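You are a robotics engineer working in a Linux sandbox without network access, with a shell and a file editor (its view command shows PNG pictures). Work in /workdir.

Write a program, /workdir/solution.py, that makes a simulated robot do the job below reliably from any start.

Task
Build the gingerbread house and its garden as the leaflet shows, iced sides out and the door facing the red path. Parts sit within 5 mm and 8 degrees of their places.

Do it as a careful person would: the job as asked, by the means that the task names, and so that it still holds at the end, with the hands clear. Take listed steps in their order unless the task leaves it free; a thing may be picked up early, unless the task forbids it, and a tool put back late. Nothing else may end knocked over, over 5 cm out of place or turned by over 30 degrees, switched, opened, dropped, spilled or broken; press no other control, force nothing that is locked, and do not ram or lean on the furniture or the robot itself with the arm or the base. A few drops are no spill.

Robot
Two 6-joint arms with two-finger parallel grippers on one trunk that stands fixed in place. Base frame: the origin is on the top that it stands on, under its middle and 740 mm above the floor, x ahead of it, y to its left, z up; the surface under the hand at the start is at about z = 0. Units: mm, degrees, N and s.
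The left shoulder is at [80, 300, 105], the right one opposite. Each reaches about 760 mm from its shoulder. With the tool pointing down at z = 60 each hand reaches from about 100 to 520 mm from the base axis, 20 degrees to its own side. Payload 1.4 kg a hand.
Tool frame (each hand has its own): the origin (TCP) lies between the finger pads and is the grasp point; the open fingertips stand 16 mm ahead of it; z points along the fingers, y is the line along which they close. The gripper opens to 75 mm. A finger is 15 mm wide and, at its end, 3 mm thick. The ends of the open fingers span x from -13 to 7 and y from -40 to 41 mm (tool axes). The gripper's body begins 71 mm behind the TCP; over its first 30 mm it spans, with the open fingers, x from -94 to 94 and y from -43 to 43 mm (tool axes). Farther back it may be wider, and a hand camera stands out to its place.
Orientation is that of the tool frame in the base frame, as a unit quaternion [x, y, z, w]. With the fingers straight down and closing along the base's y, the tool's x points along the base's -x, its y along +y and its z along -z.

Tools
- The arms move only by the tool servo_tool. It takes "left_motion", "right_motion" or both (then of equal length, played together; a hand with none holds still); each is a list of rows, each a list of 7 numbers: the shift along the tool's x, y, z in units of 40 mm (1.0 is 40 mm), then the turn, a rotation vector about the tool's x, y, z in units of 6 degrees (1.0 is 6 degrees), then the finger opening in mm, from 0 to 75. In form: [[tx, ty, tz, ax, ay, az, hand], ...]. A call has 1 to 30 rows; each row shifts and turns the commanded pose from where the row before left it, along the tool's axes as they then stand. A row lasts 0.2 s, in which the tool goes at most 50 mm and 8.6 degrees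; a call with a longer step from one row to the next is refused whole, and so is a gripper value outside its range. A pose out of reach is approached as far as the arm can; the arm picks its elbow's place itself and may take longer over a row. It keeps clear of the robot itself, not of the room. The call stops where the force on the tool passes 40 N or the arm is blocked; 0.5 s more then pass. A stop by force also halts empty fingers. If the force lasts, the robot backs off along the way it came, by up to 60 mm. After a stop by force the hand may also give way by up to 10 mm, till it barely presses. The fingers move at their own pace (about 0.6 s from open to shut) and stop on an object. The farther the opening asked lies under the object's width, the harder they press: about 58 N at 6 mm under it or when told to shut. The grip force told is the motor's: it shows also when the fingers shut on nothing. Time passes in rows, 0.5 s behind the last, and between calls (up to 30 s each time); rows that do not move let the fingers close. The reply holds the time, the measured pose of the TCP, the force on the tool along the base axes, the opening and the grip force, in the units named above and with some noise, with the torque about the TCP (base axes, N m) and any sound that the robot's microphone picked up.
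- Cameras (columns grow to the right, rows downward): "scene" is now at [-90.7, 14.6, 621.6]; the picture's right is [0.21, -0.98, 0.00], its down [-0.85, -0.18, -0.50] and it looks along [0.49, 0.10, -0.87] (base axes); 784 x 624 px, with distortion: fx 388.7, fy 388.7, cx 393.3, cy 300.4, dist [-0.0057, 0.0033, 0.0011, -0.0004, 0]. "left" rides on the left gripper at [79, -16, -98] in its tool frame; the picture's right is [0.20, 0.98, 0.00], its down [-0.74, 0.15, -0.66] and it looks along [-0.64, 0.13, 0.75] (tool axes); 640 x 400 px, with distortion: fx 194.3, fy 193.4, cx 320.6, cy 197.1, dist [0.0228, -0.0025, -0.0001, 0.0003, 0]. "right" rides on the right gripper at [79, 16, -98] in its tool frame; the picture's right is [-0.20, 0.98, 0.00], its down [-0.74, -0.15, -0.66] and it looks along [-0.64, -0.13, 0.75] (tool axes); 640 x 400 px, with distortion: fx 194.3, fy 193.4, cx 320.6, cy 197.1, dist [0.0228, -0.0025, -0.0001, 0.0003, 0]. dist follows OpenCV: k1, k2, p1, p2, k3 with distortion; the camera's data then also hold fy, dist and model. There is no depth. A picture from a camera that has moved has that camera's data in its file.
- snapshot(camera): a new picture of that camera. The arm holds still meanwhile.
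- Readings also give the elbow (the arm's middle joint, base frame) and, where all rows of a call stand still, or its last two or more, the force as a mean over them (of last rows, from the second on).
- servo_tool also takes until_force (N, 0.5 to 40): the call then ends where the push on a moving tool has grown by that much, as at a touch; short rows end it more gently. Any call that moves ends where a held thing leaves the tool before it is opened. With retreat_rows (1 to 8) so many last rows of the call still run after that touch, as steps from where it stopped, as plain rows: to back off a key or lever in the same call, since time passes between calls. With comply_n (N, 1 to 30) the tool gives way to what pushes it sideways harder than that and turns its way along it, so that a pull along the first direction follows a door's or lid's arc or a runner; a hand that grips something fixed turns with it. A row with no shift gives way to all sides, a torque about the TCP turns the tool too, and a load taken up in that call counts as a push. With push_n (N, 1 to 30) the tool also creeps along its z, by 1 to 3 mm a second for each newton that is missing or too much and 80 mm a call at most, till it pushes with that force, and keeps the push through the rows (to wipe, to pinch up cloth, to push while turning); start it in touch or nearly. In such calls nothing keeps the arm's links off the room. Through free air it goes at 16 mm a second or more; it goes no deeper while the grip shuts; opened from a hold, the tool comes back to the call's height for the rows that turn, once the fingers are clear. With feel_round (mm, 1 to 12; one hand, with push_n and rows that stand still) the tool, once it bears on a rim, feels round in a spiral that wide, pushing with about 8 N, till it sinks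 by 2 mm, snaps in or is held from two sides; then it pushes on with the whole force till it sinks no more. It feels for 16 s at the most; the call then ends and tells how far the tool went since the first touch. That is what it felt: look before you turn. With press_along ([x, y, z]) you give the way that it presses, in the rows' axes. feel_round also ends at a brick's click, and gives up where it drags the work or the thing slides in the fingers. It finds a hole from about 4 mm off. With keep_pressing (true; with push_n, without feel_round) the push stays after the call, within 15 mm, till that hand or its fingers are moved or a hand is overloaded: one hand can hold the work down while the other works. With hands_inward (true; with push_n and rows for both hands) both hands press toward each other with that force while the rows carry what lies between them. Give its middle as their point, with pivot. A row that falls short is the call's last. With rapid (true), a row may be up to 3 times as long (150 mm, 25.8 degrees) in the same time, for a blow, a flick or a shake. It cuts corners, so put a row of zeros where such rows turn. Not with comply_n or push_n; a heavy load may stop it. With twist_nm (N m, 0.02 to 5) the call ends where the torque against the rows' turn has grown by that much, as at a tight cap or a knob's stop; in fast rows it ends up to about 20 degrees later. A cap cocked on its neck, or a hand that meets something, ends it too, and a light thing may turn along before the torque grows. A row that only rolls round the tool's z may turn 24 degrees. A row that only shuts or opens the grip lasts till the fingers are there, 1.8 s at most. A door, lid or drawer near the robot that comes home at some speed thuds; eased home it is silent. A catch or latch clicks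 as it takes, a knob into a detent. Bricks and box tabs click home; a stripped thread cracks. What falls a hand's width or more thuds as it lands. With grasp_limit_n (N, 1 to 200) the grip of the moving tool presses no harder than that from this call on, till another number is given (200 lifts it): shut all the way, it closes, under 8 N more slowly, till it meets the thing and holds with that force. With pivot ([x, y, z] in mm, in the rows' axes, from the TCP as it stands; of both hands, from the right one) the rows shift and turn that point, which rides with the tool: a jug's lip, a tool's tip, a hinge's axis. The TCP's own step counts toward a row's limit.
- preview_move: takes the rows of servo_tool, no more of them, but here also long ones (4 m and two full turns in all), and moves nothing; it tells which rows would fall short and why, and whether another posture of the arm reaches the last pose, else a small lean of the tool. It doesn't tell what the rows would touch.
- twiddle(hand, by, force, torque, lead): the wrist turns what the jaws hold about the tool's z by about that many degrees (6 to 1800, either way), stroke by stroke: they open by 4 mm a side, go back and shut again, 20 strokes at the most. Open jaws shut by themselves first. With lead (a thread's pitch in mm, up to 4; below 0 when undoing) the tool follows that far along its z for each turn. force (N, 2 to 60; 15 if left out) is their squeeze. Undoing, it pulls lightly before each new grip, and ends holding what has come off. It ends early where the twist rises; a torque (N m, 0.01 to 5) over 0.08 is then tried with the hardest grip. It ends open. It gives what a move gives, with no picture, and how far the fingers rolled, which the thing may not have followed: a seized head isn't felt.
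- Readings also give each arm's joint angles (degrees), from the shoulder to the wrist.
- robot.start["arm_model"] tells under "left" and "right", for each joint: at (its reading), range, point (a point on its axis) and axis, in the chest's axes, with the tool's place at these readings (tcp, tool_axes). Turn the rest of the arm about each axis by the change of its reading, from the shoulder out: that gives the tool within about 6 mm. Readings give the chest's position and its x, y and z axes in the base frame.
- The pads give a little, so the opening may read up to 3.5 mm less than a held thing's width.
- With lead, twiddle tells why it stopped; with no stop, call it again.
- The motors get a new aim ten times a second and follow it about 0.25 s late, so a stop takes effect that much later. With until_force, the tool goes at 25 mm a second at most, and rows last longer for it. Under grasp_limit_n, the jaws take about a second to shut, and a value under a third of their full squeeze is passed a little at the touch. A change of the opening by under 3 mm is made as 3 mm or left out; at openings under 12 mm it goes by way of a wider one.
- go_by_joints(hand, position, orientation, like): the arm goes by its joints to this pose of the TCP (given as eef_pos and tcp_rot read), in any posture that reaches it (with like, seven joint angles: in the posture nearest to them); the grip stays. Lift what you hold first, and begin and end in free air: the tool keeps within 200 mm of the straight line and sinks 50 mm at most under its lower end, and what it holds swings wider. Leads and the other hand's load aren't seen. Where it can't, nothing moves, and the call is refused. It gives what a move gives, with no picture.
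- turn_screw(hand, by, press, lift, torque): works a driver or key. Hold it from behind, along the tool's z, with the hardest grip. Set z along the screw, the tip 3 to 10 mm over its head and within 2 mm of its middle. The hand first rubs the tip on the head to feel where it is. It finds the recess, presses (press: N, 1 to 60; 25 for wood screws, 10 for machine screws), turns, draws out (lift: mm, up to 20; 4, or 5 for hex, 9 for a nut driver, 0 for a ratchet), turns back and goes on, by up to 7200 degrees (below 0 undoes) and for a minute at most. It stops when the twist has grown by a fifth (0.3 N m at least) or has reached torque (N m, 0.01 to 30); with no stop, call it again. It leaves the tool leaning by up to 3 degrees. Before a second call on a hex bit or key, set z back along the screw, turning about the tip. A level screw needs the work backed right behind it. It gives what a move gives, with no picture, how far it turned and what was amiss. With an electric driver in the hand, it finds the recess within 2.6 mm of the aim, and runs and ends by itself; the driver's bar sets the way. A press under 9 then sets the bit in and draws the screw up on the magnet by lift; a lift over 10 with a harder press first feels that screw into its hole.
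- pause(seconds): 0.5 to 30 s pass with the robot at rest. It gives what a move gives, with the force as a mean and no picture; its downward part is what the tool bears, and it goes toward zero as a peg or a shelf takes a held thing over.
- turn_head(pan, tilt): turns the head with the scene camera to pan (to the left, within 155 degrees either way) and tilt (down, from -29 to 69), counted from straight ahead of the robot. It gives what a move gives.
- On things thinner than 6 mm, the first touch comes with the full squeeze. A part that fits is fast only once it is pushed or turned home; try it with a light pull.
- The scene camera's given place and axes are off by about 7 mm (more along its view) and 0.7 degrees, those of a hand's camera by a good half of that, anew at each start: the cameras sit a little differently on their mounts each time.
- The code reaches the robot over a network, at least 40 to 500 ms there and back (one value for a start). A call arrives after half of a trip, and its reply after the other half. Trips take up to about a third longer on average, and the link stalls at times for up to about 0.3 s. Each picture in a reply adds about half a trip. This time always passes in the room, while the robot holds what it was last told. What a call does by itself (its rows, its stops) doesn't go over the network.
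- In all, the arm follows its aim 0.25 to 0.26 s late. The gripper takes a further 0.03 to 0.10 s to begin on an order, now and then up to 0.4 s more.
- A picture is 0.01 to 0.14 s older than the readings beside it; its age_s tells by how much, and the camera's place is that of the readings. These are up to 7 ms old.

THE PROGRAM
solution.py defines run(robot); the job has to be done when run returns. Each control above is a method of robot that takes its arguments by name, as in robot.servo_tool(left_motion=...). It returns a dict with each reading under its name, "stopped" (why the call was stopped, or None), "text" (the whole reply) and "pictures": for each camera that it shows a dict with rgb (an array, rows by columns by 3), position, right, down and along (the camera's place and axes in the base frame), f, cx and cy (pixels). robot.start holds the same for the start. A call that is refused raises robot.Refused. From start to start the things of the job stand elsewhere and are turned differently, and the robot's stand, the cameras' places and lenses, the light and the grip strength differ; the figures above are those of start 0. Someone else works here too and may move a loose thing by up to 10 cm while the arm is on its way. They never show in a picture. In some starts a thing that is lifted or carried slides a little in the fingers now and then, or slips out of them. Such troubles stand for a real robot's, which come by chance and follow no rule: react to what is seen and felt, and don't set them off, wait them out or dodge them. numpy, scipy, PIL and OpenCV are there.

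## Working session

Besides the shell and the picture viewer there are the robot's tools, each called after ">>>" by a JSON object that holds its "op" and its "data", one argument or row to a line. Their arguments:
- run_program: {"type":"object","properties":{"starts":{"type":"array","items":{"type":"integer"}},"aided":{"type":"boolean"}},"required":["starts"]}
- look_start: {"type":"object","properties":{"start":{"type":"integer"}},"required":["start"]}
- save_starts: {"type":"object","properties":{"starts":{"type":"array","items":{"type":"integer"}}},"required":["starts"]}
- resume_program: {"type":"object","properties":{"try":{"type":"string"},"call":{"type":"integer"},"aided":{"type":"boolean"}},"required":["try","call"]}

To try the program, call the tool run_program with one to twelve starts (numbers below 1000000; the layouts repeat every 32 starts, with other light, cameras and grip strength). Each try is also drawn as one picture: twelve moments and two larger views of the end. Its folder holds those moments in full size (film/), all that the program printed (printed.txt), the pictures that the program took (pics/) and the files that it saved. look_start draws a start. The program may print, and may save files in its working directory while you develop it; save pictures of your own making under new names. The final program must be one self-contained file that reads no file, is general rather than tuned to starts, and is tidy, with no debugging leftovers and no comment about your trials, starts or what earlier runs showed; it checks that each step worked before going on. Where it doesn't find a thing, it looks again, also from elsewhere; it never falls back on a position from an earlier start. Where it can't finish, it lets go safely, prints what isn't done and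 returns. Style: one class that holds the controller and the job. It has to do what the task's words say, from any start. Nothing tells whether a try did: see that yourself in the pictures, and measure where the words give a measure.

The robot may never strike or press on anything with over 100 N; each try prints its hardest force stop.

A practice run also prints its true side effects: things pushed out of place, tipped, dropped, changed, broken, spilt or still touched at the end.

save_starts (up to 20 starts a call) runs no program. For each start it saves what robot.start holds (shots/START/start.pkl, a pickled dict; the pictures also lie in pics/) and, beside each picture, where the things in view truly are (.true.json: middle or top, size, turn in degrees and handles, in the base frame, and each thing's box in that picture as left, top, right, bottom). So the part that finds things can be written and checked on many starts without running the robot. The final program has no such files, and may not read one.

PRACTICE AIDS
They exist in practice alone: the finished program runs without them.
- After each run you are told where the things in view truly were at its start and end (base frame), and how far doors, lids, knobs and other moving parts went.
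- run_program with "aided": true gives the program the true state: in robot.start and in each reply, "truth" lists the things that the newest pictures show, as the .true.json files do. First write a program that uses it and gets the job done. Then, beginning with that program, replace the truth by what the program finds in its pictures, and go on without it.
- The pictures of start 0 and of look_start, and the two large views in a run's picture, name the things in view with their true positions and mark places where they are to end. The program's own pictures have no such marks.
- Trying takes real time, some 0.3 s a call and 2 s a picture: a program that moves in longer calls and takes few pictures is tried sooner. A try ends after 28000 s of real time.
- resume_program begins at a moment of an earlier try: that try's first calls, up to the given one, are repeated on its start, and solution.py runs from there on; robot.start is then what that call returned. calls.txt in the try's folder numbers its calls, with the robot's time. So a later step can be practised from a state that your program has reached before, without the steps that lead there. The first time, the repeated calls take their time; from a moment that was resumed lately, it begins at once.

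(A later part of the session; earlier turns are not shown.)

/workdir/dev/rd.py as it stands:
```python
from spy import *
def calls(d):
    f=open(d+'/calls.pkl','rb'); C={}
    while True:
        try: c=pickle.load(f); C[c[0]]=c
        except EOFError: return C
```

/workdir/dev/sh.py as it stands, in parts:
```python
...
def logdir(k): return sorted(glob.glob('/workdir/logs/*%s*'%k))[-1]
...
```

```bash
cd /workdir; cat src/9_*.py; cat dev/spy.py dev/ev.sh dev/lg.sh
```

```text
    # ------------------------------------------------------------ handling a part

    def stray(self, part):
        """Notes that a part is not where it belongs, and has to be looked for."""
        self.attach(part, None)
        if part.station:
            part.station.part = None
        part.ghost = part.station is not None
        part.found, part.station, part.slack, part.looks = False, None, ASTRAY, 0

    def lose(self, arm):
        part, arm.held, arm.opening, arm.trust = arm.held, None, 30.0, 0.0
        self.stray(part)
        raise Trouble(f"the {part.name} slipped out of the {arm.name} hand")

    def grip(self, arm, opening):
        arm.opening = opening
        self.play(arm, np.array([arm.command]), grasp_limit_n=GRIP_FORCE)

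    def approach(self, arm, part, grasp, place):
        """Brings the open hand onto the part, correcting by pictures."""
        self.make_room(arm)
        arm.opening = min(grasp.width + part.spare, 75)
        for attempt in range(2):
            before, tool = self.middle(part), self.where(part) @ grasp.pose
            lifted = self.at_station(place, place.depth + HOVER) @ grasp.pose
            beyond = [self.aim(arm, pose) for pose in (tool, lifted)]
            self.travel(arm, self.aim(arm, self.withdrawn(arm, part, place, tool)), settle=True, beyond=beyond)
            if self.look(arm.camera, part) is not False or attempt:
                break
            self.confirm(arm, part) if part.parent else self.inspect(part)
            if length(self.middle(part) - before) > 4:
                raise Trouble(f"the {part.name} has moved")
        for attempt in range(2):
            if not attempt or mismatch(self.where(arm), self.where(part) @ grasp.pose)[0] > 0.9:
                if part.parent is None:
                    self.rest_on_ground(part)
                self.glide(arm, self.where(part) @ grasp.pose, free=False)
            if not attempt:
                self.look(arm.camera, part)

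    def pick(self, arm, part, grasp):
        """Takes the part and lifts it clear."""
        place = self.departure(part)
        place.pose = np.eye(4)
        self.approach(arm, part, grasp, place)
        start = self.arm_pose(arm, arm.command)
        back = self.withdrawn(arm, part, place, start)
        free, high = (self.at_station(place, place.depth + h) @ inverse(self.where(part)) @ start for h in (3, HOVER))
        self.grip(arm, 0.0)
        if not (self.has_hold(arm) and -4.5 < arm.width - grasp.width < 2.5):
            self.grip(arm, min(grasp.width + part.spare, 75))
            self.glide(arm, back)
            part.looks = 0
            raise Trouble(f"the fingers missed the {part.name}")
        self.take(arm, part, grasp)
        if place.aside.any():
            self.glide(arm, free, step=4, free=False)
        self.glide(arm, high, step=4)

    def take(self, arm, part, grasp):
        """Notes that the part is in the jaws, which have centred it."""
        if part.parent:
            self.loosen(part.parent, ON_TABLE)
        if part.station:
            part.station.part, part.station = None, None
        arm.held, arm.grasp, arm.trust = part, grasp, 0.0
        self.attach(part, arm.jaws)
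        wobble, at_pads = spread(0, part.kind.wobble), shift(0, 0, -8) @ part.pose
        self.loosen(part, turned(spread((0.25, 1.5, 0.25), (2, 0.4, 2)) + wobble, at_pads))
        part.slack = turned(9 * IN_JAWS + 2 * wobble, at_pads)
        across = part.pose[1, :3]
        slopes = np.c_[np.tile(across, (len(grasp.pinch), 1)), np.cross(grasp.pinch, across)]
        self.constrain(part, arm.jaws, slopes, apply(part.pose, grasp.pinch)[:, 1], 0.08)

    def tool_for(self, arm, pose):
        """The tool's pose that gives the held part this one."""
        return pose @ inverse(arm.jaws.pose @ arm.held.pose)

    def heights_over(self, part, place):
        """How far each of the part's feet is from the station, along the way out of it."""
        way, feet = self.where(place.parent)[:3, :3] @ place.way, part.kind.feet
        return (apply(self.where(part), feet) - apply(self.at_station(place), feet).mean(0)) @ way

    def hold_costs(self, arm, place):
        """The cost of each turn of the held part at the station, as it truly sits in the jaws."""
        hold = Record(**{**vars(arm.grasp), "pose": inverse(arm.jaws.pose @ arm.held.pose)})
        return self.grasp_costs(arm, arm.held, place, [hold])[:, 0]

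    def choose_station(self, arm, part, options):
        """The number of the best option for the held part, whose axes are renamed to suit; None if none will do."""
        costs = np.array([self.hold_costs(arm, place) + to_go for place, to_go in options])
        if not np.isfinite(costs).any():
            return None
        choice, turn = np.unravel_index(np.argmin(costs), costs.shape)
        part.slack = turned(part.slack, inverse(part.kind.turns[turn]))
        self.attach(part, arm.jaws, inverse(part.kind.turns[turn]))
        return choice

    def steer(self, arm, place, pose, step=7.0, free=True):
        """Glides the held part to a pose near the station, unless the tool has no room to turn as that takes."""
        tool = self.tool_for(arm, pose)
        turn = mismatch(tool, arm.hover)[1]
        if turn > 10 or turn > 3 and np.isinf(self.hold_costs(arm, place)[0]):
            raise Turned
        self.glide(arm, tool, step, free)

    def carriers(self, place):
        return [place.parent] + [seat.part for seat in place.needs if place.anchor is not None]

    def watch(self, arm, *others):
        """Updates these things and the held part, which may have slid far in the fingers; also from the other hand
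        if that is a witness. Tells what was seen of the first thing."""
        part, sights = arm.held, []
        for viewer in [arm] + [self.other(arm)] * self.other(arm).witness:
            view = self.take_view(viewer.camera)
            sights += [self.observe(view, thing) for thing in others if thing][:1]
            if self.observe(view, part) is False:
                result = self.fit(view, part, 9 * part.slack)
                if result and result.quality > SEEN_WELL + 0.08:
                    self.accept(view, part, result)
        return sights

    def dismiss(self, arm):
        """Takes a witness back the way it came."""
        if arm.witness:
            arm.witness = False
            self.play(arm, arm.way_back)
            arm.parked = True

    def foot(self, part, pose):
        return apply(pose, part.kind.feet.mean(0))[0]

    def dip(self, arm, part, place):
        """The joint degrees and the shift of the part's foot for each mm that it rises out of the station when the
        shoulder alone turns. Friction then holds the other joints, so this way is exact."""
        twist = joint_twists(arm.side, arm.joints) @ SHOULDER
        speed = twist[:3] + np.cross(twist[3:], self.foot(part, self.where(part)))
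        rate = speed @ self.where(place.parent)[:3, :3] @ place.way
        return SHOULDER / rate, speed / rate

    def line_up(self, arm, part, place, nudge, witnessed):
        """Poises the held part over the station, correcting by pictures."""
        way, sights, other = self.where(place.parent)[:3, :3] @ place.way, [], self.other(arm)
        for attempt in range(4):
            if attempt == 1 and witnessed and not other.witness:
                other.witness = self.face(other, part, elevation=10)
            sights += self.watch(arm, *self.carriers(place))
            if attempt == 1 and sights and False in sights and True not in sights:
                before = self.middle(place.parent)
                self.review()
                if length(self.middle(place.parent) - before) > 6:
                    raise Trouble(f"the {place.parent.name} is not where it was")
            lead = self.dip(arm, part, place)[1] if part.kind.tight and place.depth else way
            goal = shift(*(lead - way) * (POISE + 1)) @ self.at_station(place, place.depth + POISE) @ shift(*nudge, 0)
            miss = self.foot(part, self.where(part)) - self.foot(part, goal)
            if attempt and length((miss - lead * (miss @ way)) @ goal[:3, :3] / part.kind.leeway) < 0.3 + 0.2 * attempt:
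                break
            self.steer(arm, place, goal)

    def press_home(self, arm, part, place, nudge):
        """Lowers the poised part into the station, unless it is blocked at the mouth; tells whether it is home."""
        def press(height, offset, step):
            self.steer(arm, place, self.at_station(place, height) @ shift(*offset, 0), step, free=False)

        def height():
            return self.heights_over(part, place).max()

        if place.depth and part.kind.tight:
            per_mm = self.dip(arm, part, place)[0]
            lowered = arm.command - per_mm * (self.heights_over(part, place).mean() - place.depth + 3) + SHOULDER * SHOULDER_LAG
            self.play(arm, np.linspace(arm.command, lowered, 6)[1:])
            press(place.depth - 6.5, nudge, 1.8)
            self.loosen(part, part.slack / 16)
            self.watch(arm, place.parent)
        elif place.depth:
            if place.aside.any():
                press(place.depth + 2, nudge, 3)
            press(place.depth - 8, nudge, 1.8)
        if place.depth and height() > place.depth - 2.2:
            press(place.depth - 7, nudge, 1.8)
            around = self.at_station(place, place.depth - 7) @ shift(*(SPIRAL + nudge).T, 0)
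            self.settle(arm, np.array([self.aim(arm, self.tool_for(arm, pose)) for pose in around]), 0.85, free=False)
            if height() > place.depth - 2.2:
                return False
        for _ in range(3):
            press(-1, (0, 0), 2 + place.depth / 20)
            self.watch(arm, place.parent)
            if not place.depth or height() > 4 or self.lean(part, place) < 1.5:
                break
        return height() < (4 if place.depth else 10)

    def insert(self, arm, part, place):
        """Brings the held part home at the station, trying a little to each side where it does not go in."""
        self.make_room(arm)
        arm.hover, home = (self.tool_for(arm, self.at_station(place, h)) for h in (place.depth + HOVER, 0))
        self.travel(arm, self.aim(arm, arm.hover), settle=True, beyond=[self.aim(arm, home)])
        try:
            for attempt, nudge in enumerate(part.kind.nudges if place.depth else NUDGES[:2]):
                self.line_up(arm, part, place, nudge, witnessed=place.depth and (attempt or part.kind.tight))
                if self.press_home(arm, part, place, nudge):
                    return self.dismiss(self.other(arm))
                if place.parent:
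                    self.loosen(place.parent, ON_TABLE / 4)
                self.steer(arm, place, self.at_station(place, place.depth + POISE), 4)
                self.loosen(part, part.slack / 16)
                if attempt % 4 == 3:
                    self.dismiss(self.other(arm))
            raise Trouble(f"the {part.name} does not go in")
        except Trouble:
            self.dismiss(self.other(arm))
            self.glide(arm, arm.hover)
            raise

    def lodge(self, part, place):
        """Notes that the part sits at the station, with the play that it has there."""
        at_foot = shift(*-part.kind.feet.mean(0))
        play = spread(0.8, 3.5) if len(part.kind.turns) > 2 else IN_SLOT
        self.reset(part, place.parent, inverse(self.where(place.parent)) @ self.at_station(place), turned(play, at_foot))
        part.station, place.part, part.slack = place, part, turned(LOOSE_IN_SEAT, at_foot)

    def release(self, arm, part, place):
        """Lets go of the part, first with the jaws close enough to keep it from tipping; draws back and checks that
        it stays."""
        back = self.withdrawn(arm, part, place, self.arm_pose(arm, arm.command))
        if place.parent:
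            self.lodge(part, place)
        else:
            self.attach(part, None)
            self.loosen(part, ASTRAY / 2)
            part.station, place.part, part.slack = place, part, ASTRAY
        arm.held, arm.trust, part.looks = None, 0.0, 0
        for opening in (max(arm.grasp.width + 4, 12.5), arm.grasp.width + part.spare - 1):
            self.grip(arm, min(opening, 75))
        self.glide(arm, back)
        if place.parent:
            self.confirm(arm, part)

    def lean(self, part, place):
        """By how many degrees the part's z axis is off the station's."""
        cosines = part.kind.turns[:, 2, 2] * (self.where(part)[:3, 2] @ self.at_station(place)[:3, 2])
        return np.degrees(np.arccos(min(cosines.max(), 1)))

    def sits_well(self, part, place):
        """Whether the part is estimated to be at the station."""
        pose, target = self.where(part), self.at_station(place)
        offset = cdist(apply(pose, part.kind.feet), apply(target, part.kind.feet)).min(1).max()
        if len(part.kind.turns) > 2:
            return offset < 4.5 and self.lean(part, place) < 12
        return offset < 4.5 and min(mismatch(pose @ turn, target)[1] for turn in part.kind.turns) < 8

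    def confirm(self, arm, part):
        """Checks by pictures, if need be from other sides, that the part stands at its station."""
        sights = []
        for attempt in range(4):
            if attempt and not self.face(arm, part):
                break
            sights.append(self.look(arm.camera, part.parent, part))
            if sights[-1] and self.sits_well(part, part.station):
                return
        if len(sights) - sights.count(None) > 1:
            self.stray(part)
            part.found = sights.count(True) > 1
            raise Trouble(f"the {part.name} does not sit in its place")

    def put_down(self, arm, part, options):
        """Sets the held part down at the best station that works; failing all, anywhere as it is held."""
        for _ in range(9):
            choice = self.choose_station(arm, part, options) if options else None
            if choice is None:
                held = self.where(part) * [1, 1, 1, 0] + shift(0, 0, 0) * [0, 0, 0, 1]
                rests = [shift(0, 0, -apply(held, part.shape.hull)[:, 2].min()) @ held]
                options = [(place, toll) for rests, toll in ((part.kind.rests, 0), (rests, 50))
                           for place in self.resting_places(part, 30, rests)]
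                continue
            place, to_go = options.pop(choice)
            try:
                self.insert(arm, part, place)
            except Turned:
                options.append((place, to_go + 5))
            except Trouble as trouble:
                if not arm.held:
                    raise
                self.note_setback(part, trouble)
                self.review()
            else:
                return self.release(arm, part, place)
        raise Trouble(f"cannot put the {part.name} down")

    def move_part(self, part, seat, direct=True):
        """One pick and place that brings the part to its seat, or nearer to it."""
        if part.parent is None:
            self.inspect(part)
            if direct and self.sits_well(part, seat):
                return self.lodge(part, seat)
        origin = part.station or station(None, self.where(part))
        plan = self.plan(part, seat, direct)
        arm = plan.arm
        try:
            self.pick(arm, part, plan.grasp)
        except Trouble as trouble:
            if not arm.held:
                raise
            self.note_setback(part, trouble)
        self.watch(arm)
        self.put_down(arm, part, plan.options + [(origin, 200)])

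    def let_go(self, arm):
        """Lowers the held part till it touches something, and leaves it there."""
        for _ in range(12):
            lowest = apply(self.where(arm.held), arm.held.shape.hull)
            drop = self.clearance(np.c_[lowest, np.zeros(len(lowest))][None], self.obstacles())[0]
            if min(drop, self.arm_clearance(arm, arm.command[None])[0]) < 2:
                break
            with contextlib.suppress(Trouble):
                self.glide(arm, shift(0, 0, -min(drop, 20)) @ self.arm_pose(arm, arm.command))
        part, arm.held = arm.held, None
        if part:
            self.stray(part)
        self.grip(arm, min(arm.width + 14, 75))

    # ------------------------------------------------------------ the job

    def note_setback(self, part, trouble):
        print("Trying again:", trouble)
        part.setbacks += 1
        part.berth += 7 * isinstance(trouble, Hemmed)

    def is_placed(self, part):
        return any(seat.part is part for seat in self.seats)

    def is_covered(self, part):
        return any(other.part is part for seat in self.seats if seat.part and seat.form == "roof" for other in seat.needs)

    def over_board(self, part):
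        local = apply(inverse(self.where(self.board)) @ self.where(part), part.shape.hull)
        return part.found and (np.abs(local[:, :2]) < self.board.shape.high[:2] - 5).all(1).any()

    def next_move(self, seat):
        """The move that is due for this seat: clearing the board comes first."""
        if seat.part:
            return seat.part, seat, True
        spare = [part for part in self.parts if part.name == seat.form and not self.is_placed(part)]
        part = max(spare, key=lambda part: (-part.setbacks // 3, part.parent is self.board or self.over_board(part),
                                            self.middle(part)[1]))
        for other in sorted(self.loose_parts(), key=lambda other: other.found):
            if other is not part and other.setbacks < 4 and (self.over_board(other) or not other.found):
                goal = [goal for goal in self.seats if goal.form == other.name][-1]
                return other, station(self.board, goal.pose, goal.depth, goal.way), False
        return part, seat, True

    def fill(self, seat):
        """Works on a seat till its part is in it; a lollipop that leans in its hole is set in anew."""
        retouches = 2 * ("lollipop" in seat.form)
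        while seat.tries and self.is_ready(seat):
            if seat.part and not (retouches and self.lean(seat.part, seat) > 4.5):
                break
            retouches, seat.tries = retouches - bool(seat.part), seat.tries - 1
            self.review()
            part, goal, direct = self.next_move(seat)
            try:
                for other in seat.needs if part.setbacks else ():
                    if not self.is_covered(other.part):
                        self.confirm(self.nearer_arm(self.middle(other.part)), other.part)
                if part.found:
                    self.move_part(part, goal, direct)
                else:
                    self.search([part])
            except Trouble as trouble:
                self.note_setback(part, trouble)
                self.empty_hands()
                if part.setbacks > 8:
                    seat.tries = 0

    def empty_hands(self):
        for arm in self.arms.values():
            if arm.held:
                self.let_go(arm)

    def check_house(self):
        """Looks the work over from all round; a part that is not in its seat any more goes back on the list."""
        doubtful = [seat.part for seat in self.seats if seat.part and not self.is_covered(seat.part)]
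        while doubtful:
            part = doubtful.pop()
            arm = self.nearer_arm(self.middle(part))
            try:
                if self.face(arm, part, 160):
                    view = self.take_view(arm.camera)
                    self.observe(view, self.board)
                    doubtful = [other for other in doubtful if not (self.observe(view, other) and self.sits_well(other, other.station))]
                    self.confirm(arm, part)
            except Trouble as trouble:
                self.note_setback(part, trouble)

    def build(self):
        self.survey()
        for _ in range(3):
            for seat in self.seats:
                seat.tries = 14
            while due := [seat for seat in self.seats if not seat.part and seat.tries and self.is_ready(seat)]:
                self.fill(due[0])
            self.check_house()
            if all(seat.part for seat in self.seats):
                break
            for part in self.parts:
                part.setbacks, part.berth = min(part.setbacks, 2), 0.0

    def run(self):
        """Does the job; whatever comes of it, ends with the hands empty and out of the way."""
        steps = [self.build, self.empty_hands] + [functools.partial(self.park, arm) for arm in self.arms.values()]
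        for step in steps:
            try:
                step()
            except (Trouble, self.robot.Refused) as trouble:
                print("Giving up:", trouble)
        missing = [seat.name for seat in self.seats if not seat.part]
        print("Not in place: " + ", ".join(missing) if missing else "The house and its garden are built.")


def run(robot):
    Builder(robot).run()
"""Dev wrapper: logs calls, pictures and filter states."""
import os, sys, time, pickle, io, json, traceback, gzip
sys.path.insert(0,'/workdir/dev')
import house
from house import *
np.set_printoptions(precision=1,suppress=True,linewidth=200)
SHARED={}
for n,s in SHAPES.items(): SHARED['S'+n]=s
for n,k in KINDS.items(): SHARED['K'+n]=k
IDS={id(v):k for k,v in SHARED.items()}
class P(pickle.Pickler):
    def persistent_id(s,o): return IDS.get(id(o))
class U(pickle.Unpickler):
    def persistent_load(s,k): return SHARED[k]
def dump(o,path):
    with gzip.open(path,'wb',compresslevel=1) as f: P(f).dump(o)
def load(path):
    with gzip.open(path,'rb') as f: return U(f).load()
def state(b): return {k:v for k,v in vars(b).items() if k not in('robot','dir','log')}
def restore(path,cls=Builder):
    b=cls.__new__(cls); vars(b).update(load(path))
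    for a in b.arms.values():
        if not hasattr(a,'grasp'): a.grasp=Record(width=getattr(a,'span',6),girth=getattr(a,'span',6),unfit=0,cost=0)
    for a in b.arms.values(): vars(a).setdefault('witness',False); vars(a).setdefault('squeeze',15.)
    for x in b.seats+b.slots+[p.station for p in b.parts if p.station]:
        if hasattr(x,'anchors'):
            x.needs=[a for a,_ in x.anchors]; x.anchor=np.array(x.anchors[0][1],float) if x.anchors and x.form!='roof' else None; x.tries=14; del x.anchors
    for p in b.parts:
        vars(p).setdefault('berth',0.); vars(p).setdefault('ghost',False); vars(p).setdefault('spare',16.)
    return b
class Abort(Exception): pass
class Spy:
    limit=2000
    def __init__(s,robot,d): s.r=robot; s.n=0; s.d=d; s.start=robot.start; s.Refused=robot.Refused; s.t=robot.start.get('t',0); s.truth=None; s.f=open(d+'/calls.pkl','wb'); s.last=None
    def __getattr__(s,name):
        f=getattr(s.r,name)
        def call(**k):
            r=f(**k); s.n+=1; s.t=r.get('t',s.t); s.truth=r.get('truth') or s.truth
            if name not in('snapshot','preview_move'): s.last=r
            if s.n>s.limit: raise Abort()
            pickle.dump((s.n,name,k,{a:v for a,v in r.items() if a not in('pictures',)}),s.f); s.f.flush()
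            if name=='snapshot': dump(r['pictures'][k['camera']],'%s/p%04d.gz'%(s.d,s.n))
            if 'sound' in r.get('text','') or 'thud' in r.get('text','') or 'crack' in r.get('text',''): print(s.n,'TEXT',[l for l in r['text'].split('\n') if 'sound' in l or 'thud' in l or 'crack' in l])
            return r
        return call
def tw(T):
    t=to_twist(T); return np.r_[t[:3],t[3:]/DEGREE]
class Dev(Builder):
    def say(s,*a):
        line=' '.join(map(str,('%d t%.0f'%(s.robot.n,s.robot.t),)+a)); s.log.write(line+'\n'); s.log.flush()
    def note(s,*a):
        s.log.write(' '.join(map(str,('   %d'%s.robot.n,)+a))+'\n'); s.log.flush()
    def take_view(s,camera):
        dump(state(s),'%s/s%04d.gz'%(s.dir,s.robot.n+1)); return super().take_view(camera)
    def observe(s,view,thing):
        a=s.where(thing); c=s.where(view.camera); s._q=[]; r=super().observe(view,thing)
        d=tw(inverse(inverse(c)@a)@inverse(s.where(view.camera))@s.where(thing))
        s.note('see',view.camera.name,thing.name,r,s._q,'d',d,'sd',np.sqrt(np.diag(s.doubt(thing,view.camera)))/np.r_[1,1,1,[DEGREE]*3]); return r
    def fit(s,view,thing,slack=0.0):
        r=super().fit(view,thing,slack)
        if r and hasattr(s,'_q') and len(s._q)<3: s._q.append('n%d q%.2f e%.0f b%s'%(len(r.edges),r.quality,r.evidence,','.join('%.0f'%x for x in r.faults)))
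        return r
    def play(s,arm,path,**k):
        try: return super().play(arm,path,**k)
        finally:
            r=s.robot.last; e=tool_pose(arm.side,arm.joints)[:3,3]-tool_pose(arm.side,arm.command)[:3,3]
            s.note('play',sys._getframe(1).f_code.co_name,sys._getframe(2).f_code.co_name,arm.name,len(path),'at',s.where(arm)[:3,3],'lag',e,'F',np.array(r[arm.name+'_force']),'w',arm.width,'f%.0f'%arm.squeeze,r['stopped'] or '')
    def plan(s,part,seat,*a,**k):
        t=time.time(); r=super().plan(part,seat,*a,**k); s.say('plan',part.name,r.arm.name,'cost %.1f spare %d'%(r.cost,r.spare),'%.1fs'%(time.time()-t)); return r
    def move_part(s,part,*a,**k):
        dump(state(s),'%s/m%04d.gz'%(s.dir,s.robot.n)); s.say('MOVE',part.name,s.middle(part))
        return super().move_part(part,*a,**k)
    most=10
    def note_setback(s,part,e):
        s.say('TROUBLE',e); s.most-=1; part.setbacks+=1; part.berth+=7*isinstance(e,Hemmed)
        if s.most<0: raise Abort()
    def permitted(s,arm,path):
        r=super().permitted(arm,path)
        if not r: s.say('HEMMED',arm.name,'%.0f'%s.self_gap(arm,path).min())
        return r
    def has_gone(s,v,p):
        r=super().has_gone(v,p)
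        if r: s.say('gone',p.name,s.middle(p))
        return r
    def scan(s,v,t,*a,**k):
        r=super().scan(v,t,*a,**k)
        if r: s.note('found',t.name,v.camera.name,s.middle(t))
        return r
    def heights_over(s,part,place):
        h=super().heights_over(part,place)
        s.note('height',h,'of %.0f'%place.depth,tw(inverse(s.at_station(place))@s.where(part))); return h
    def steer(s,*a,**k):
        try: return super().steer(*a,**k)
        except Turned: s.say('TURNED'); raise
    def check_house(s):
        s.say('CHECK'); dump(state(s),'%s/m%04d.gz'%(s.dir,s.robot.n)); super().check_house()
    def release(s,arm,part,place):
        s.note('release',part.name,getattr(place,'name','table'),'err',tw(inverse(s.at_station(place))@s.where(part))); super().release(arm,part,place)
        s.say('PUT',part.name,'>',getattr(place,'name','table'),tw(inverse(s.at_station(place))@s.where(part)))
def go(robot,resume=None,cls=Dev,job=None):
    d='/workdir/logs/%s_%d'%(time.strftime('%d%H%M%S'),os.getpid()); os.makedirs(d); print('LOG',d); t0=time.time()
    spy=Spy(robot,d)
    if resume: b=restore(resume,cls); b.robot=spy; spy.n=int(resume[-7:-3])
    else: b=cls(spy)
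    b.dir=d; b.log=open(d+'/log.txt','w')
    try: (job or (lambda b: b.run()))(b)
    except Exception: print(traceback.format_exc()[-300:]); b.log.write(traceback.format_exc())
    print('EMPTY',[x.name for x in b.seats if not x.part],'real %.0f'%(time.time()-t0))
    dump(state(b),d+'/end.gz'); b.say('END real %.0f cpu %.0f'%(time.time()-t0,time.process_time()))
#!/bin/bash
# ev.sh logid [from to]: events
d=$(ls -d /workdir/logs/*$1* | tail -1)
grep -E "^[0-9]" $d/log.txt | awk -v a=${2:-0} -v b=${3:-99999} '$1+0>=a && $1+0<=b' | grep -vE " MOVE | plan " | sed -E 's/ t[0-9]+//; s/ +/ /g; s/\[ /[/g; s/ \]/]/g; s/TROUBLE (the )?/!/; s/PUT .* > /+/' | ( [ -z "$V" ] && sed -E 's/^([0-9]+ \+.*) \[.*/\1/' || cat ) | awk '{n=$1; $1=""; if($0==p){c++} else {if(c)printf "x%d",c+1; printf "; %s%s",n,$0; c=0}; p=$0} END{if(c)printf "x%d",c+1; print ""}'
#!/bin/bash
# lg.sh logdir from to : compact log
d=$(ls -d /workdir/logs/*$1* | tail -1)
awk -v a=$2 -v b=$3 '$1+0>=a && $1+0<=b' $d/log.txt | grep -v " jaws True" | sed -E 's/ +/ /g; s/ sd \[.*//; s/ play//; s/\[ /[/g; s/ \]/]/g' | tr -d "'" | cut -c1-140
```

```bash
cd /workdir/dev; V=1 ./ev.sh 12627 700 1100; ./lg.sh 12627 770 830; cat fin.py
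```

```text
; 726 +table [-0.3 -0.1 2.2 -0.5 -0.1 -0.]; 776 +right roof panel [-1. -0.8 0.1 0.8 -0.1 -0.2]; 805 +candy stick [-0.1 -0.7 0.4 -0.2 0.2 -0.]; 830 +left lower tree half [-0.5 -1.4 0.1 0.2 0. 0.]; 859 +right lower tree half [0.3 -0.7 0. 0. -0. -0.2]; 886 +right upper tree half [-1.4 0.1 -0.3 0.2 -0.3 -0.2]; 913 +left upper tree half [0.4 1.3 0. -0.1 0.1 -0.]; 942 +right upper tree half [-0.1 -0.4 -0.1 0.2 -0.1 -0.7]; 970 +left fence [-0. -1.1 -0. 3.6 0.1 0.1]; 998 +right fence [-0.1 -1.4 -0. 2.7 -0.1 -0.5]; 1025 +gingerbread man [-0.9 -0.4 -0.2 1.2 -0.1 0.9]; 1025 CHECK; 1038 END real 2356 cpu 231
 770 see right board True [n146 q0.77 e53 b-2,-0, n147 q0.77 e54 b-2,0] d [-0.9 0.8 0.1 0. -0. 0.1]
 770 see right roof True [n313 q0.65 e73 b-1,-0,-0, n314 q0.65 e74 b-1,0,-0] d [0. 0. -0. 0. -0. -0.]
 771 see left board True [n144 q0.75 e50 b-0,0, n143 q0.74 e49 b-0,0] d [0.1 -0. 0.1 -0. -0. -0.]
 771 see left roof True [n203 q0.74 e66 b1,0,0, n201 q0.72 e63 b1,0,0] d [-0. 0.1 0.2 0.1 -0.1 0.]
 771 height [1.8 2.3] of 11 [0.9 -0.6 2. -0.2 -0.3 0.1]
 771 height [1.8 2.3] of 11 [0.9 -0.6 2. -0.2 -0.3 0.1]
 772 dismiss insert left 13 at [233.3 557.6 241.1] lag [1.7 -4.7 -8.7] F [-0.2 -2. -4.8] w 37.2 f0 
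 772 release roof right roof panel err [1.6 -0.9 1.3 -0.1 -0.3 0.]
 773 grip release right 1 at [394.3 112.2 119.2] lag [0.3 0.4 2.7] F [-0.6 -0.5 0.8] w 26.4 f0 
 774 grip release right 1 at [394.4 112.4 119.5] lag [0.5 0.7 2.8] F [0.4 1. -0.1] w 37.2 f0 
 775 settle glide right 12 at [395.5 94.9 139.7] lag [0.9 2.8 3.1] F [-0.3 -1.2 -0.5] w 37.2 f0 
 776 see right board True [n157 q0.80 e62 b-1,0, n160 q0.80 e63 b-2,0] d [0.7 -0.9 -0. -0.1 -0.1 -0.]
 776 see right roof True [n352 q0.69 e99 b-1,-0, n352 q0.69 e99 b-0,-0] d [-1.1 -0.8 0.2 0.8 -0.2 -0.2]
776 t1448 PUT roof > right roof panel [-1. -0.8 0.1 0.8 -0.1 -0.2]
777 t1448 MOVE candy stick [247. -135.3 26.5]
777 t1448 plan candy stick left cost 6.8 spare 16 0.2s
 779 travel park right 22 at [241.1 -571.6 253.1] lag [3.9 -0.6 -6.3] F [2.3 -1.4 0.2] w 37.2 f0 
 782 settle travel left 37 at [247. -130.8 64.9] lag [0.1 -0.7 3.9] F [-1.3 0.4 -0.6] w 28.2 f0 
 783 see left candy stick True [n174 q0.60 e32 b0,1, n174 q0.61 e34 b0,1] d [-0.2 0.3 0.6 0.1 0.1 -0.]
 784 settle glide left 12 at [247.4 -131.1 39.4] lag [0.4 -1.4 1.5] F [-0.8 0.2 0.5] w 28.2 f0 
 785 see left candy stick True [n181 q0.59 e32 b0,0, n181 q0.60 e33 b-0,1] d [-0.3 -0.7 0.1 -0.1 0.3 -0.]
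 786 settle glide left 9 at [246.4 -129.9 37.4] lag [-0.2 0. -0.3] F [-1.5 1.6 -0.8] w 28.2 f0 
 787 grip pick left 1 at [246.6 -129.9 37.5] lag [-0. 0. -0.3] F [-1. 2.5 -0.1] w 10.8 f24 
 788 settle glide left 16 at [246.8 -129.3 64.4] lag [0.1 0.7 -4.1] F [-1.1 3.4 -1.8] w 10.8 f24 
 789 see left candy stick True [n134 q0.53 e15 b1,1,0, n139 q0.57 e21 b0,1,0] d [-0.2 -0. 0.4 -0.2 0.3 0.2]
 791 settle travel left 26 at [391.8 162.6 172.9] lag [-0.4 -0.2 0.5] F [-1. 0.8 -1.3] w 10.8 f24 
 792 see left board True [n74 q0.85 e32 b-1,0, n74 q0.87 e34 b-1,0] d [-0.1 0.7 0.8 0.1 -0.1 0.]
 792 see left roof True [n222 q0.58 e36 b0,1, n227 q0.67 e58 b-1,-0] d [1.3 1.3 1.2 -0.8 0.3 0.3]
 792 see left roof True [n322 q0.75 e106 b-1,-0, n321 q0.76 e108 b-1,-0] d [-0.3 0.1 0.3 -0.2 -0.1 -0.]
 792 see left candy stick True [n134 q0.58 e22 b1,1,0, n136 q0.60 e24 b1,1,0] d [0.1 -0. -0.1 0.1 0.1 -0.2]
 793 settle glide left 11 at [391.5 163.1 159.] lag [-0. -0.4 1.2] F [0.7 -1. -1.6] w 10.8 f23 
 794 see left board True [n80 q0.80 e31 b-1,0, n82 q0.84 e35 b-1,0] d [0.4 0.8 0.4 0.1 -0.1 0.1]
 794 see left roof True [n227 q0.65 e54 b-1,-0, n228 q0.65 e54 b-1,-0] d [0.1 -0. 0. 0.1 0.1 0.]
 794 see left roof True [n317 q0.72 e95 b-1,-1, n320 q0.72 e97 b-1,-0] d [-0. -0.1 0. -0. 0. -0.]
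 794 see left candy stick True [n133 q0.57 e20 b1,1,0, n138 q0.59 e24 b1,1,0] d [0.1 -0. -0.1 -0. 0.1 -0.2]
 795 settle glide left 9 at [390.7 162.9 157.8] lag [-0.9 -0.6 0.] F [1.3 -0.6 1.5] w 10.8 f23 
 796 see left board True [n85 q0.84 e37 b-1,0, n84 q0.85 e37 b-1,0] d [-0.1 -0. 0.2 -0. -0. 0.]
 796 see left roof True [n219 q0.64 e51 b-1,0, n217 q0.64 e49 b-1,-0] d [0. 0. -0.1 0. 0. 0.]
 796 see left roof True [n316 q0.72 e94 b-1,-0, n317 q0.73 e97 b-1,-0] d [-0.1 -0. 0. -0. -0. 0.]
 796 see left candy stick True [n134 q0.57 e20 b1,1,0, n139 q0.57 e21 b1,1,0] d [-0.1 -0. -0.2 0. 0.1 -0.1]
 797 settle glide left 9 at [391.7 163.4 159.] lag [-0.1 -0.1 1.2] F [-1.7 2. -2.5] w 10.8 f23 
 798 see left board True [n78 q0.84 e34 b-1,0, n80 q0.84 e35 b-1,0] d [-0.2 0.1 0.1 0. 0. -0.]
 798 see left roof True [n218 q0.64 e49 b-1,0, n217 q0.64 e50 b-1,-0] d [-0. -0. -0.2 0. -0. -0.]
 798 see left roof True [n315 q0.72 e93 b-1,-1, n317 q0.72 e95 b-1,-0] d [-0.1 -0.1 -0. -0. -0. 0.]
 798 see left candy stick True [n134 q0.53 e16 b1,1,0, n139 q0.57 e21 b1,1,0] d [-0. -0. -0.1 0. 0. -0.1]
 799 settle glide left 9 at [392. 162.5 157.6] lag [-0. -0.8 -0.] F [0.7 0.2 -0.3] w 10.8 f24 
 800 settle glide left 12 at [393.2 163.6 154.3] lag [1.3 0.2 2.4] F [0.9 -0.5 1.5] w 10.8 f23 
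 801 see left board True [n75 q0.86 e34 b-1,0, n75 q0.86 e34 b-1,0] d [0.1 0.2 0.2 -0. -0. 0.1]
 801 see left candy stick True [n136 q0.61 e26 b1,1,0, n137 q0.66 e32 b1,1,0] d [0.1 -0. 0. 0. 0. -0.1]
 801 height [1.7 0.9] of 0 [-1.3 1.2 0.3 0.1 -0.4 -0.3]
 801 release candy stick candy stick err [-1.3 1.2 0.3 0.1 -0.4 -0.3]
 802 grip release left 1 at [393.1 163.4 154.1] lag [1.2 0.1 2.4] F [1.1 -0.9 2.3] w 15.8 f0 
 803 grip release left 1 at [393. 163.3 154.1] lag [1.1 0. 2.4] F [1.9 -0.2 0.6] w 26.7 f0 
 804 settle glide left 12 at [392. 164.2 176.2] lag [0.1 0.6 0.8] F [-0.7 0.3 -1.4] w 26.7 f0 
 805 see left board True [n66 q0.84 e28 b-1,0, n67 q0.85 e30 b-1,0] d [-0.2 0.1 0.6 -0. -0. -0.]
 805 see left candy stick True [n175 q0.63 e37 b-0,-1, n176 q0.62 e37 b-0,0] d [-0.1 -0.8 0.4 -0.2 0.2 0.]
805 t1502 PUT candy stick > candy stick [-0.1 -0.7 0.4 -0.2 0.2 -0.]
806 t1502 MOVE lower tree [468.4 -36.6 39.6]
806 t1502 plan lower tree left cost 6.5 spare 16 0.1s
 808 settle travel left 20 at [463.9 -37.4 104.5] lag [0.8 -0.8 0.8] F [-0.1 -0.8 -0.1] w 20.8 f0 
 809 see left lower tree True [n108 q0.58 e18 b1,-0, n92 q0.67 e24 b-0,-1] d [-0. 0.8 0.2 -0.7 0. 0.5]
 810 settle glide left 16 at [462.2 -35.1 52.9] lag [-0.7 0.4 -1.1] F [-0.4 2.6 -0.6] w 20.8 f0 
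 811 see left lower tree True [n85 q0.67 e22 b0,-0, n85 q0.70 e25 b1,-0] d [0.1 -0.4 -0.5 -0.3 0.1 -0.1]
 812 settle glide left 9 at [462.2 -35.3 52.9] lag [-0.6 0.3 -0.7] F [-2.1 1.2 -0.3] w 20.8 f0 
 813 grip pick left 1 at [461.6 -36.4 53.5] lag [-1.3 -0.9 -0.1] F [-2.5 2.9 -0.2] w 5.0 f18 
 814 settle glide left 16 at [461.3 -34.6 81.9] lag [-1.7 0.7 -2.6] F [0.2 1.4 -0.9] w 5.0 f18 
 815 see left lower tree True [n65 q0.64 e14 b-2,0,-0, n68 q0.69 e18 b-2,0,-0] d [0.6 0.1 0.6 0.1 0.1 -0.2]
 818 settle travel left 40 at [311.3 271.9 84.6] lag [0.5 -1.1 -1.1] F [-1. -0.9 -1.4] w 5.0 f18 
 819 see left board True [n192 q0.76 e69 b-0,-0, n191 q0.80 e76 b-0,-0] d [0.2 -0.4 -0.1 -0. 0. -0.]
 819 see left lower tree True [n67 q0.78 e25 b-2,0,-0, n65 q0.78 e24 b-2,-0,-1] d [0.3 -0.1 0.2 -0.1 -0.1 0.]
 820 settle glide left 11 at [312.2 272.2 70.3] lag [1.3 -0.5 -0.2] F [0.2 -0.4 -0.9] w 5.0 f18 
 821 see left board True [n177 q0.78 e67 b-1,-0, n178 q0.80 e71 b-0,-0] d [0. -0.5 0.1 -0. 0.1 0.]
 821 see left lower tree True [n67 q0.73 e21 b-1,-0,-0, n63 q0.75 e21 b-2,-0,-0] d [0.1 -0. 0. -0. -0. 0.]
 822 settle glide left 9 at [310.9 271.4 69.7] lag [-0.2 -1.2 -0.7] F [-1.4 0.2 0.2] w 5.0 f18 
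 823 see left board True [n174 q0.79 e68 b-1,-0, n173 q0.80 e69 b-1,-0] d [-0. -0.5 0. 0. 0. 0.]
 823 see left lower tree True [n66 q0.71 e20 b-1,-0,-0, n66 q0.72 e21 b-1,-0,-0] d [-0.1 -0. -0.1 -0. -0.1 0.]
 824 settle glide left 15 at [312.1 272.3 57.3] lag [1. -0.1 -0.4] F [-0.5 0.6 -0.7] w 5.0 f18 
 824 height [2.7] of 11 [-0.4 -1.3 2.7 -0.5 -0.1 -0.1]
 825 settle glide left 10 at [312.6 272.2 56.] lag [1.5 -0.4 2.4] F [0. 0.8 2.2] w 5.0 f18 
 826 see left board True [n158 q0.81 e64 b-1,-0, n163 q0.81 e67 b-1,-0] d [-0. -0.3 -0.1 0. 0. -0.]
 826 see left lower tree True [n56 q0.67 e15 b-2,-0,-0, n49 q0.66 e12 b-1,-0,-0] d [0. -0. 0. -0. -0. 0.]
 826 height [0.9] of 11 [1.2 -1.4 0.9 -0.5 0. -0.1]
 826 height [0.9] of 11 [1.2 -1.4 0.9 -0.5 0. -0.1]
 826 release lower tree left lower tree half err [1.2 -1.4 0.9 -0.5 0. -0.1]
 827 grip release left 1 at [312.7 272.8 56.1] lag [1.6 -0.2 2.4] F [-0.5 0.1 0.4] w 12.1 f0 
 828 grip release left 1 at [312.6 272.7 55.8] lag [1.5 -0.2 2.] F [0.7 0.6 -0.4] w 21.1 f0 
 829 settle glide left 16 at [312. 272.3 103.2] lag [0.8 -0.2 -0.7] F [1.7 0.5 -0.7] w 21.1 f0 
 830 see left board True [n179 q0.81 e74 b-0,-0, n179 q0.82 e75 b-0,-0] d [-0.1 -0.2 -0.2 -0. 0.1 0.1]
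 830 see left lower tree True [n117 q0.70 e32 b-1,-0, n117 q0.71 e34 b-1,-0] d [-0.5 -1.6 0.1 0.2 -0. -0.]
830 t1548 PUT lower tree > left lower tree half [-0.5 -1.4 0.1 0.2 0. 0.]
# fin.py logs: last true pose of every part against its seat (board frame)
from sh import *
NAMES={'wall':'side wall','roof':'roof panel','lower tree':'lower tree half','upper tree':'upper tree half','fence':'garden fence','man':'gingerbread man'}
def final(k,verbose=True):
    d=logdir(k); C=calls(d); b=restore(d+'/end.gz'); out=[]; yaw=to_twist(b.where(b.board))[5]/DEGREE
    for seat in b.seats:
        nm=NAMES.get(seat.form,seat.form); f=SHAPES[seat.form]; mid=apply(seat.pose,(f.low+f.high)/2)[0]; got=None
        for n in sorted(C,reverse=True):
            T=C[n][3].get('truth') or []; B=[t for t in T if t['name']=='snow board']
            if not B: continue
            Bp=shift(*B[0]['centre'])@shift(0,0,9)@spin('z',B[0]['yaw']+90)
            c=[(apply(inverse(Bp),np.array(t['centre'],float))[0]+[.9,0,0]-mid,t) for t in T if t['name']==nm]
            c=[x for x in c if length(x[0])<30]
            if c: got=min(c,key=lambda x:length(x[0])); break
        out.append('%s%s %s t%d y%d'%(''.join(w[0] for w in seat.name.split()),'' if seat.part else '?',re.sub(r'\[ ','[',re.sub(' +',' ',str(got[0].round(0)).replace('.',''))),got[1].get('tilt',-1),(got[1]['yaw']-B[0]['yaw']+45)%90-45) if got else seat.name+' NONE')
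    print(k,'; '.join(out))
import re
if __name__=='__main__':
    for k in sys.argv[1:]: final(k)
```

```bash
cd /workdir/dev; cat sh.py | head -40; cat > trk.py <<'E'
# trk.py log name [from to]: true pose of things of that name whenever it changes
from sh import *
d=logdir(sys.argv[1]); C=calls(d); nm=sys.argv[2]; lo,hi=(int(x) for x in (sys.argv[3:5] or (0,99999)))
last=None
for n in sorted(C):
    if not lo<=n<=hi: continue
    T=[t for t in (C[n][3].get('truth') or []) if nm in t['name']]
    if not T: continue
    s=' | '.join('%s t%s y%s'%(t['centre'],t.get('tilt'),t.get('yaw')) for t in T)
    if s!=last: print(n,C[n][1][:5] if isinstance(C[n][1],str) else C[n][0],s)
    last=s
E
python trk.py 12627 candy 795 1100
```

```text
# sh.py logid calls... : pictures with the model overlaid (after-fit state if available)
from rd import *
import glob
from lib import sheet
def logdir(k): return sorted(glob.glob('/workdir/logs/*%s*'%k))[-1]
def viewat(d,n,after=False):
    b=restore('%s/s%04d.gz'%(d,n)); pic=load('%s/p%04d.gz'%(d,n))
    class R:
        def snapshot(s,camera): return {'pictures':{camera:pic}}
    b.robot=R(); name=calls(d)[n][2]['camera']; v=b.take_view(b.scene if name=='scene' else b.arms[name].camera)
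    return b,v,pic
def overlay(b,v,pic,things,s=2,crop=None,pts=True):
    im=cv2.resize(np.asarray(pic['rgb'],np.uint8),None,fx=s,fy=s,interpolation=cv2.INTER_CUBIC)
    for t in things if pts else ():
        pose=inverse(b.where(v.camera))@b.where(t); e=b.edges_in_sight(v,t)(pose)
        for p in project(v,apply(pose,e['point'])):
            x,y=np.round((p+.5)*s-.5).astype(int); im[max(y-1,0):y+1,max(x-1,0):x+1]=(0,255,0) if t is not b.board else (0,160,255)
    if crop: x0,y0,x1,y1=crop; im=im[int(y0*s):int(y1*s),int(x0*s):int(x1*s)]
    return im if v.camera is b.scene else im[::-1,::-1]
def grid(ims,cols,path='/tmp/v.png'):
    h=max(i.shape[0] for i in ims); w=max(i.shape[1] for i in ims); G=np.zeros((h*((len(ims)-1)//cols+1),w*cols,3),np.uint8)
    for k,i in enumerate(ims): G[k//cols*h:k//cols*h+i.shape[0],k%cols*w:k%cols*w+i.shape[1]]=i
    cv2.imwrite(path,G[...,::-1])
if __name__=='__main__':
    d=logdir(sys.argv[1]); ims=[]; opt={a.split('=')[0]:eval(a.split('=')[1]) for a in sys.argv[2:] if '=' in a}
    for n in [int(a) for a in sys.argv[2:] if '=' not in a]:
        b,v,pic=viewat(d,n)
        if opt.get('fit',1):
            for t in [b.board]+[a.held for a in b.arms.values() if a.held]: b.observe(v,t)
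        im=np.ascontiguousarray(overlay(b,v,pic,b.known(),opt.get('s',2),opt.get('crop',(200,80,440,260)),opt.get('pts',1))); cv2.putText(im,str(n),(4,16),0,.55,(255,255,0),2); ims.append(im)
    grid(ims,opt.get('cols',2))
795 servo [357.0, 162.0, 147.0] t1 y2.0
797 servo [358.0, 162.0, 148.0] t1 y2.0
799 servo [359.0, 162.0, 146.0] t1 y2.0
800 servo [360.0, 162.0, 143.0] t0 y2.0
802 servo [360.0, 160.0, 140.0] t3 y2.0
854 servo [360.0, 160.0, 140.0] t2 y2.0
910 servo [360.0, 160.0, 140.0] t1 y2.0
960 servo [360.0, 164.0, 143.0] t3 y6.0
962 servo [359.0, 165.0, 144.0] t4 y8.0
964 servo [368.0, 190.0, 122.0] t67 y9.0
965 servo [369.0, 190.0, 122.0] t67 y7.0
968 servo [374.0, 190.0, 122.0] t67 y7.0
992 servo [373.0, 190.0, 122.0] t67 y7.0
```

```bash
cd /workdir/dev; ./lg.sh 12627 943 972 | cut -c1-125;  ./lg.sh 12627 1025 1040 | grep -E "candy|play|travel"; ls /workdir/runs/025_start64 /workdir/runs/025_start64/film
```

```text
943 t1764 MOVE fence [393.8 -38.4 27.4]
943 t1764 plan fence left cost 5.2 spare 16 0.1s
 945 travel park right 26 at [239.3 -573.9 251.5] lag [1.2 -1.2 -7.6] F [0.5 0.8 -1.3] w 21.1 f0 
 948 settle travel left 35 at [387.9 -38.5 79.6] lag [-1.6 -0.1 2.1] F [-0.6 0.5 0.] w 20.5 f0 
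 949 see left fence True [n59 q0.68 e15 b-1,-0, n58 q0.69 e16 b-0,-0] d [-1.7 2.1 -1. 0.8 0.3 0.3]
 950 settle glide left 14 at [387.6 -37.6 41.7] lag [-0.6 -0.4 0.4] F [-2.9 3.1 -0.2] w 20.5 f0 
 951 see left fence True [n66 q0.67 e17 b0,-0, n72 q0.65 e17 b-0,-0] d [-1.2 -0.5 -1. -0.1 0.1 -0.2]
 952 settle glide left 9 at [387.8 -36.2 40.9] lag [-0.6 1.2 -0.5] F [-0.5 -0.6 0.2] w 20.5 f0 
 953 grip pick left 1 at [388.5 -37.9 41.3] lag [0.2 -0.6 -0.1] F [0.2 0.7 -0.1] w 5.3 f18 
 954 settle glide left 16 at [387.6 -36.6 68.4] lag [-0.4 1. -3.4] F [-0.7 1.1 -1.1] w 5.3 f19 
 955 see left fence True [n61 q0.75 e19 b-1,-0,-0, n60 q0.75 e19 b-2,-0,-0] d [3.2 0. 0.3 0.1 -0. -0.3]
 958 settle travel left 39 at [272.9 215.6 74.7] lag [-0.9 -1. 0.8] F [0.2 0.6 -0.6] w 5.3 f19 
 959 see left board True [n154 q0.78 e58 b-0,0, n155 q0.79 e60 b-0,0] d [-0.8 0.7 -0.1 0.1 0.1 0.1]
 959 see left fence True [n61 q0.70 e18 b-1,-0,0, n57 q0.74 e18 b-1,-0,-0] d [0.1 -0. 0.2 0. 0.1 -0.1]
 960 settle glide left 11 at [273.8 215.7 60.3] lag [0.2 -0.9 1.2] F [0.2 1.4 0.4] w 5.3 f18 
 961 see left board True [n140 q0.78 e54 b-0,0, n141 q0.79 e55 b-0,0] d [-0.2 -0.1 0.1 0. -0. 0.]
 961 see left fence True [n60 q0.76 e21 b-1,-0,-0, n60 q0.76 e21 b-1,-0,-0] d [-0. 0. -0.1 0. 0. 0.]
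 962 settle glide left 9 at [274. 215.9 59.8] lag [0.4 -0.7 0.5] F [-0.6 0.5 -0.4] w 5.3 f18 
 963 see left board True [n147 q0.78 e56 b-0,0, n147 q0.79 e57 b-0,-0] d [0.2 0.6 -0.1 0.1 0. 0.1]
 963 see left fence True [n60 q0.76 e21 b-1,-0,-0, n58 q0.76 e20 b-1,-0,-0] d [-0. 0. -0. 0. 0. 0.]
 964 settle glide left 16 at [274.1 216.2 46.3] lag [0.6 -0.5 0.1] F [-0.9 -0.5 -0.2] w 5.3 f19 
 964 height [3.2] of 11 [-0.4 -0.8 3.1 -0.1 0.1 0.2]
 965 settle glide left 10 at [274.5 216. 43.5] lag [0.9 -0.6 1.3] F [0. -0.4 0.3] w 5.3 f19 
 966 see left board True [n120 q0.77 e44 b-1,-0, n118 q0.79 e45 b-1,-0] d [0.7 0.9 0.1 0. -0. 0.2]
 966 see left fence True [n40 q0.78 e14 b-1,-0,0, n38 q0.84 e15 b-1,-0,0] d [0.1 -0. 0.1 0. 0. -0.1]
 966 height [0.2] of 11 [0.1 -0.2 0.2 -0.2 0.2 -0.3]
 966 height [0.2] of 11 [0.1 -0.2 0.2 -0.2 0.2 -0.3]
 966 release fence left fence err [0.1 -0.2 0.2 -0.2 0.2 -0.3]
 967 grip release left 1 at [274. 215.3 43.4] lag [0.8 -0.8 1.2] F [1.5 0.6 0.4] w 12.1 f0 
 968 grip release left 1 at [273.9 215.2 43.4] lag [0.8 -0.9 1.2] F [0. 0.7 0.8] w 21.1 f0 
 969 settle glide left 14 at [273.9 216.6 80.] lag [0.5 -0. 0.2] F [-0.2 0.8 -0.2] w 21.1 f0 
 970 see left board True [n152 q0.75 e53 b-0,0, n150 q0.77 e56 b-0,0] d [-0.7 -0.1 -0. 0. 0.1 -0.]
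 970 see left fence True [n72 q0.69 e18 b-1,-0, n73 q0.68 e20 b-1,-0] d [-0. -1.2 -0.1 3.6 0.1 0.1]
970 t1819 PUT fence > left fence [-0. -1.1 -0. 3.6 0.1 0.1]
971 t1819 MOVE fence [396. -101.7 27.3]
971 t1819 plan fence right cost 4.9 spare 16 0.1s
 1028 travel park right 31 at [241.9 -573.1 251.] lag [4.1 -0.4 -8.1] F [-0.9 3.1 -5.] w 20.5 f0 
 1030 travel reaches left 26 at [250.7 99.1 121.6] lag [1. -0.8 5.3] F [0.2 0. 2.] w 21.1 f0 
 1031 see left candy stick True [n186 q0.56 e20 b-3,-1, n174 q0.61 e31 b1,0] d [-1.3 -1.4 -0.9 -0.2 0.7 -0.3]
 1034 travel reaches left 13 at [264. 250. 148.8] lag [4.8 -0.1 1.6] F [1.8 -0.9 1.2] w 21.1 f0 
 1038 travel park left 19 at [233.1 559.1 247.6] lag [1.2 -3.6 -2.4] F [-1.5 -3. -3.7] w 21.1 f0 
/workdir/runs/025_start64:
calls.txt
film
film.png
pics
printed.txt
solution.py

/workdir/runs/025_start64/film:
00_0s.png
01_92s.png
02_199s.png
03_417s.png
04_603s.png
05_833s.png
06_1168s.png
07_1201s.png
08_1368s.png
09_1502s.png
10_1710s.png
11_1947s.png
```

```bash
cd /workdir/dev; python sh.py 12627 955 959 961 963 crop="(0,0,640,400)" s=1.1 fit=0 pts=0
```

```text
(no output)
```

View /tmp/v.png

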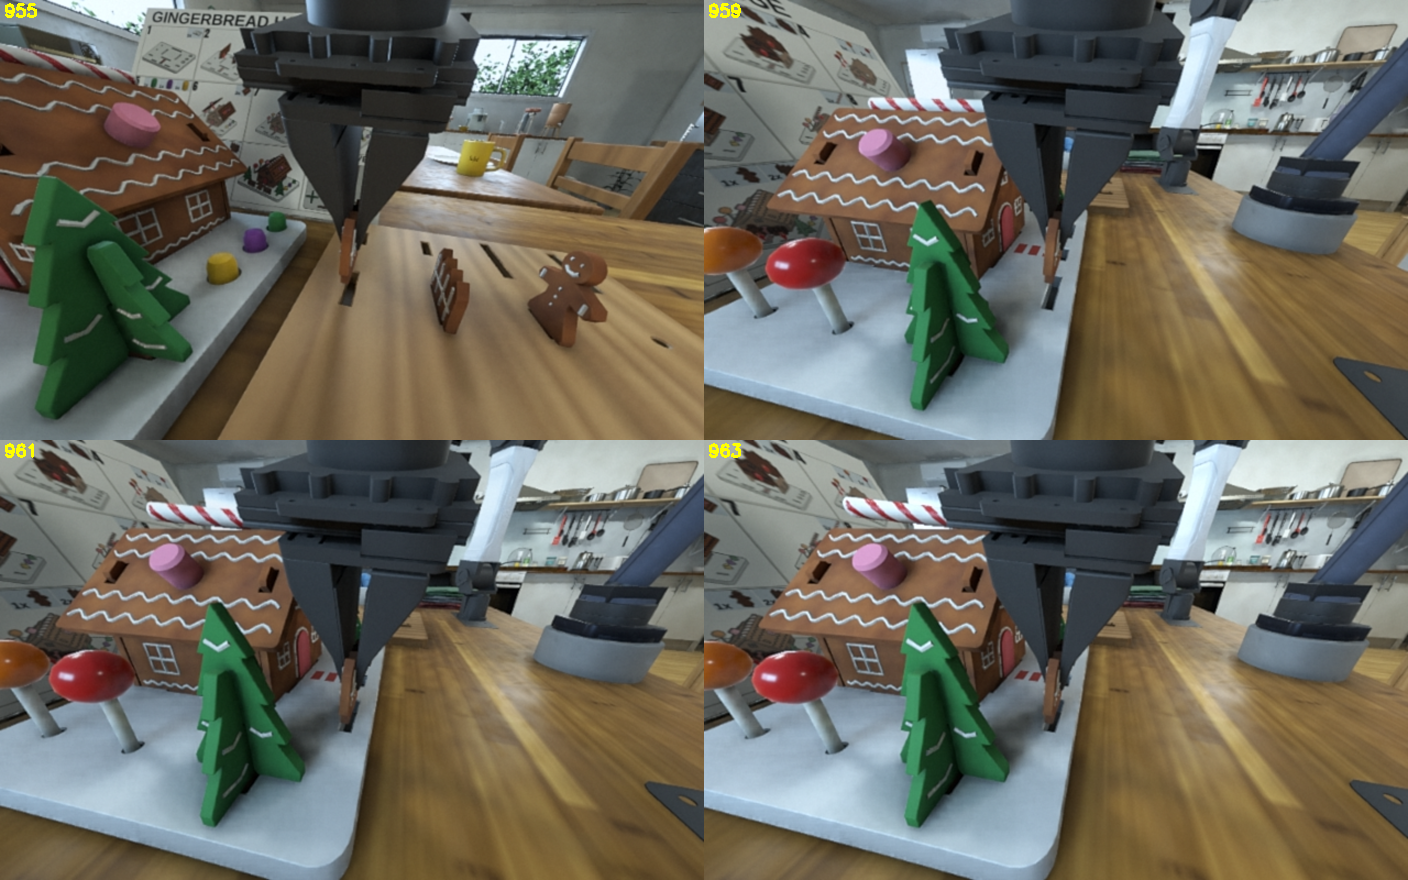

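```bash
cd /workdir/dev; python sh.py 12627 805 1031 crop="(0,0,640,400)" s=1.4 fit=0 pts=1 cols=1; cp /tmp/v.png /tmp/v2.png
```

```text
(no output)
```

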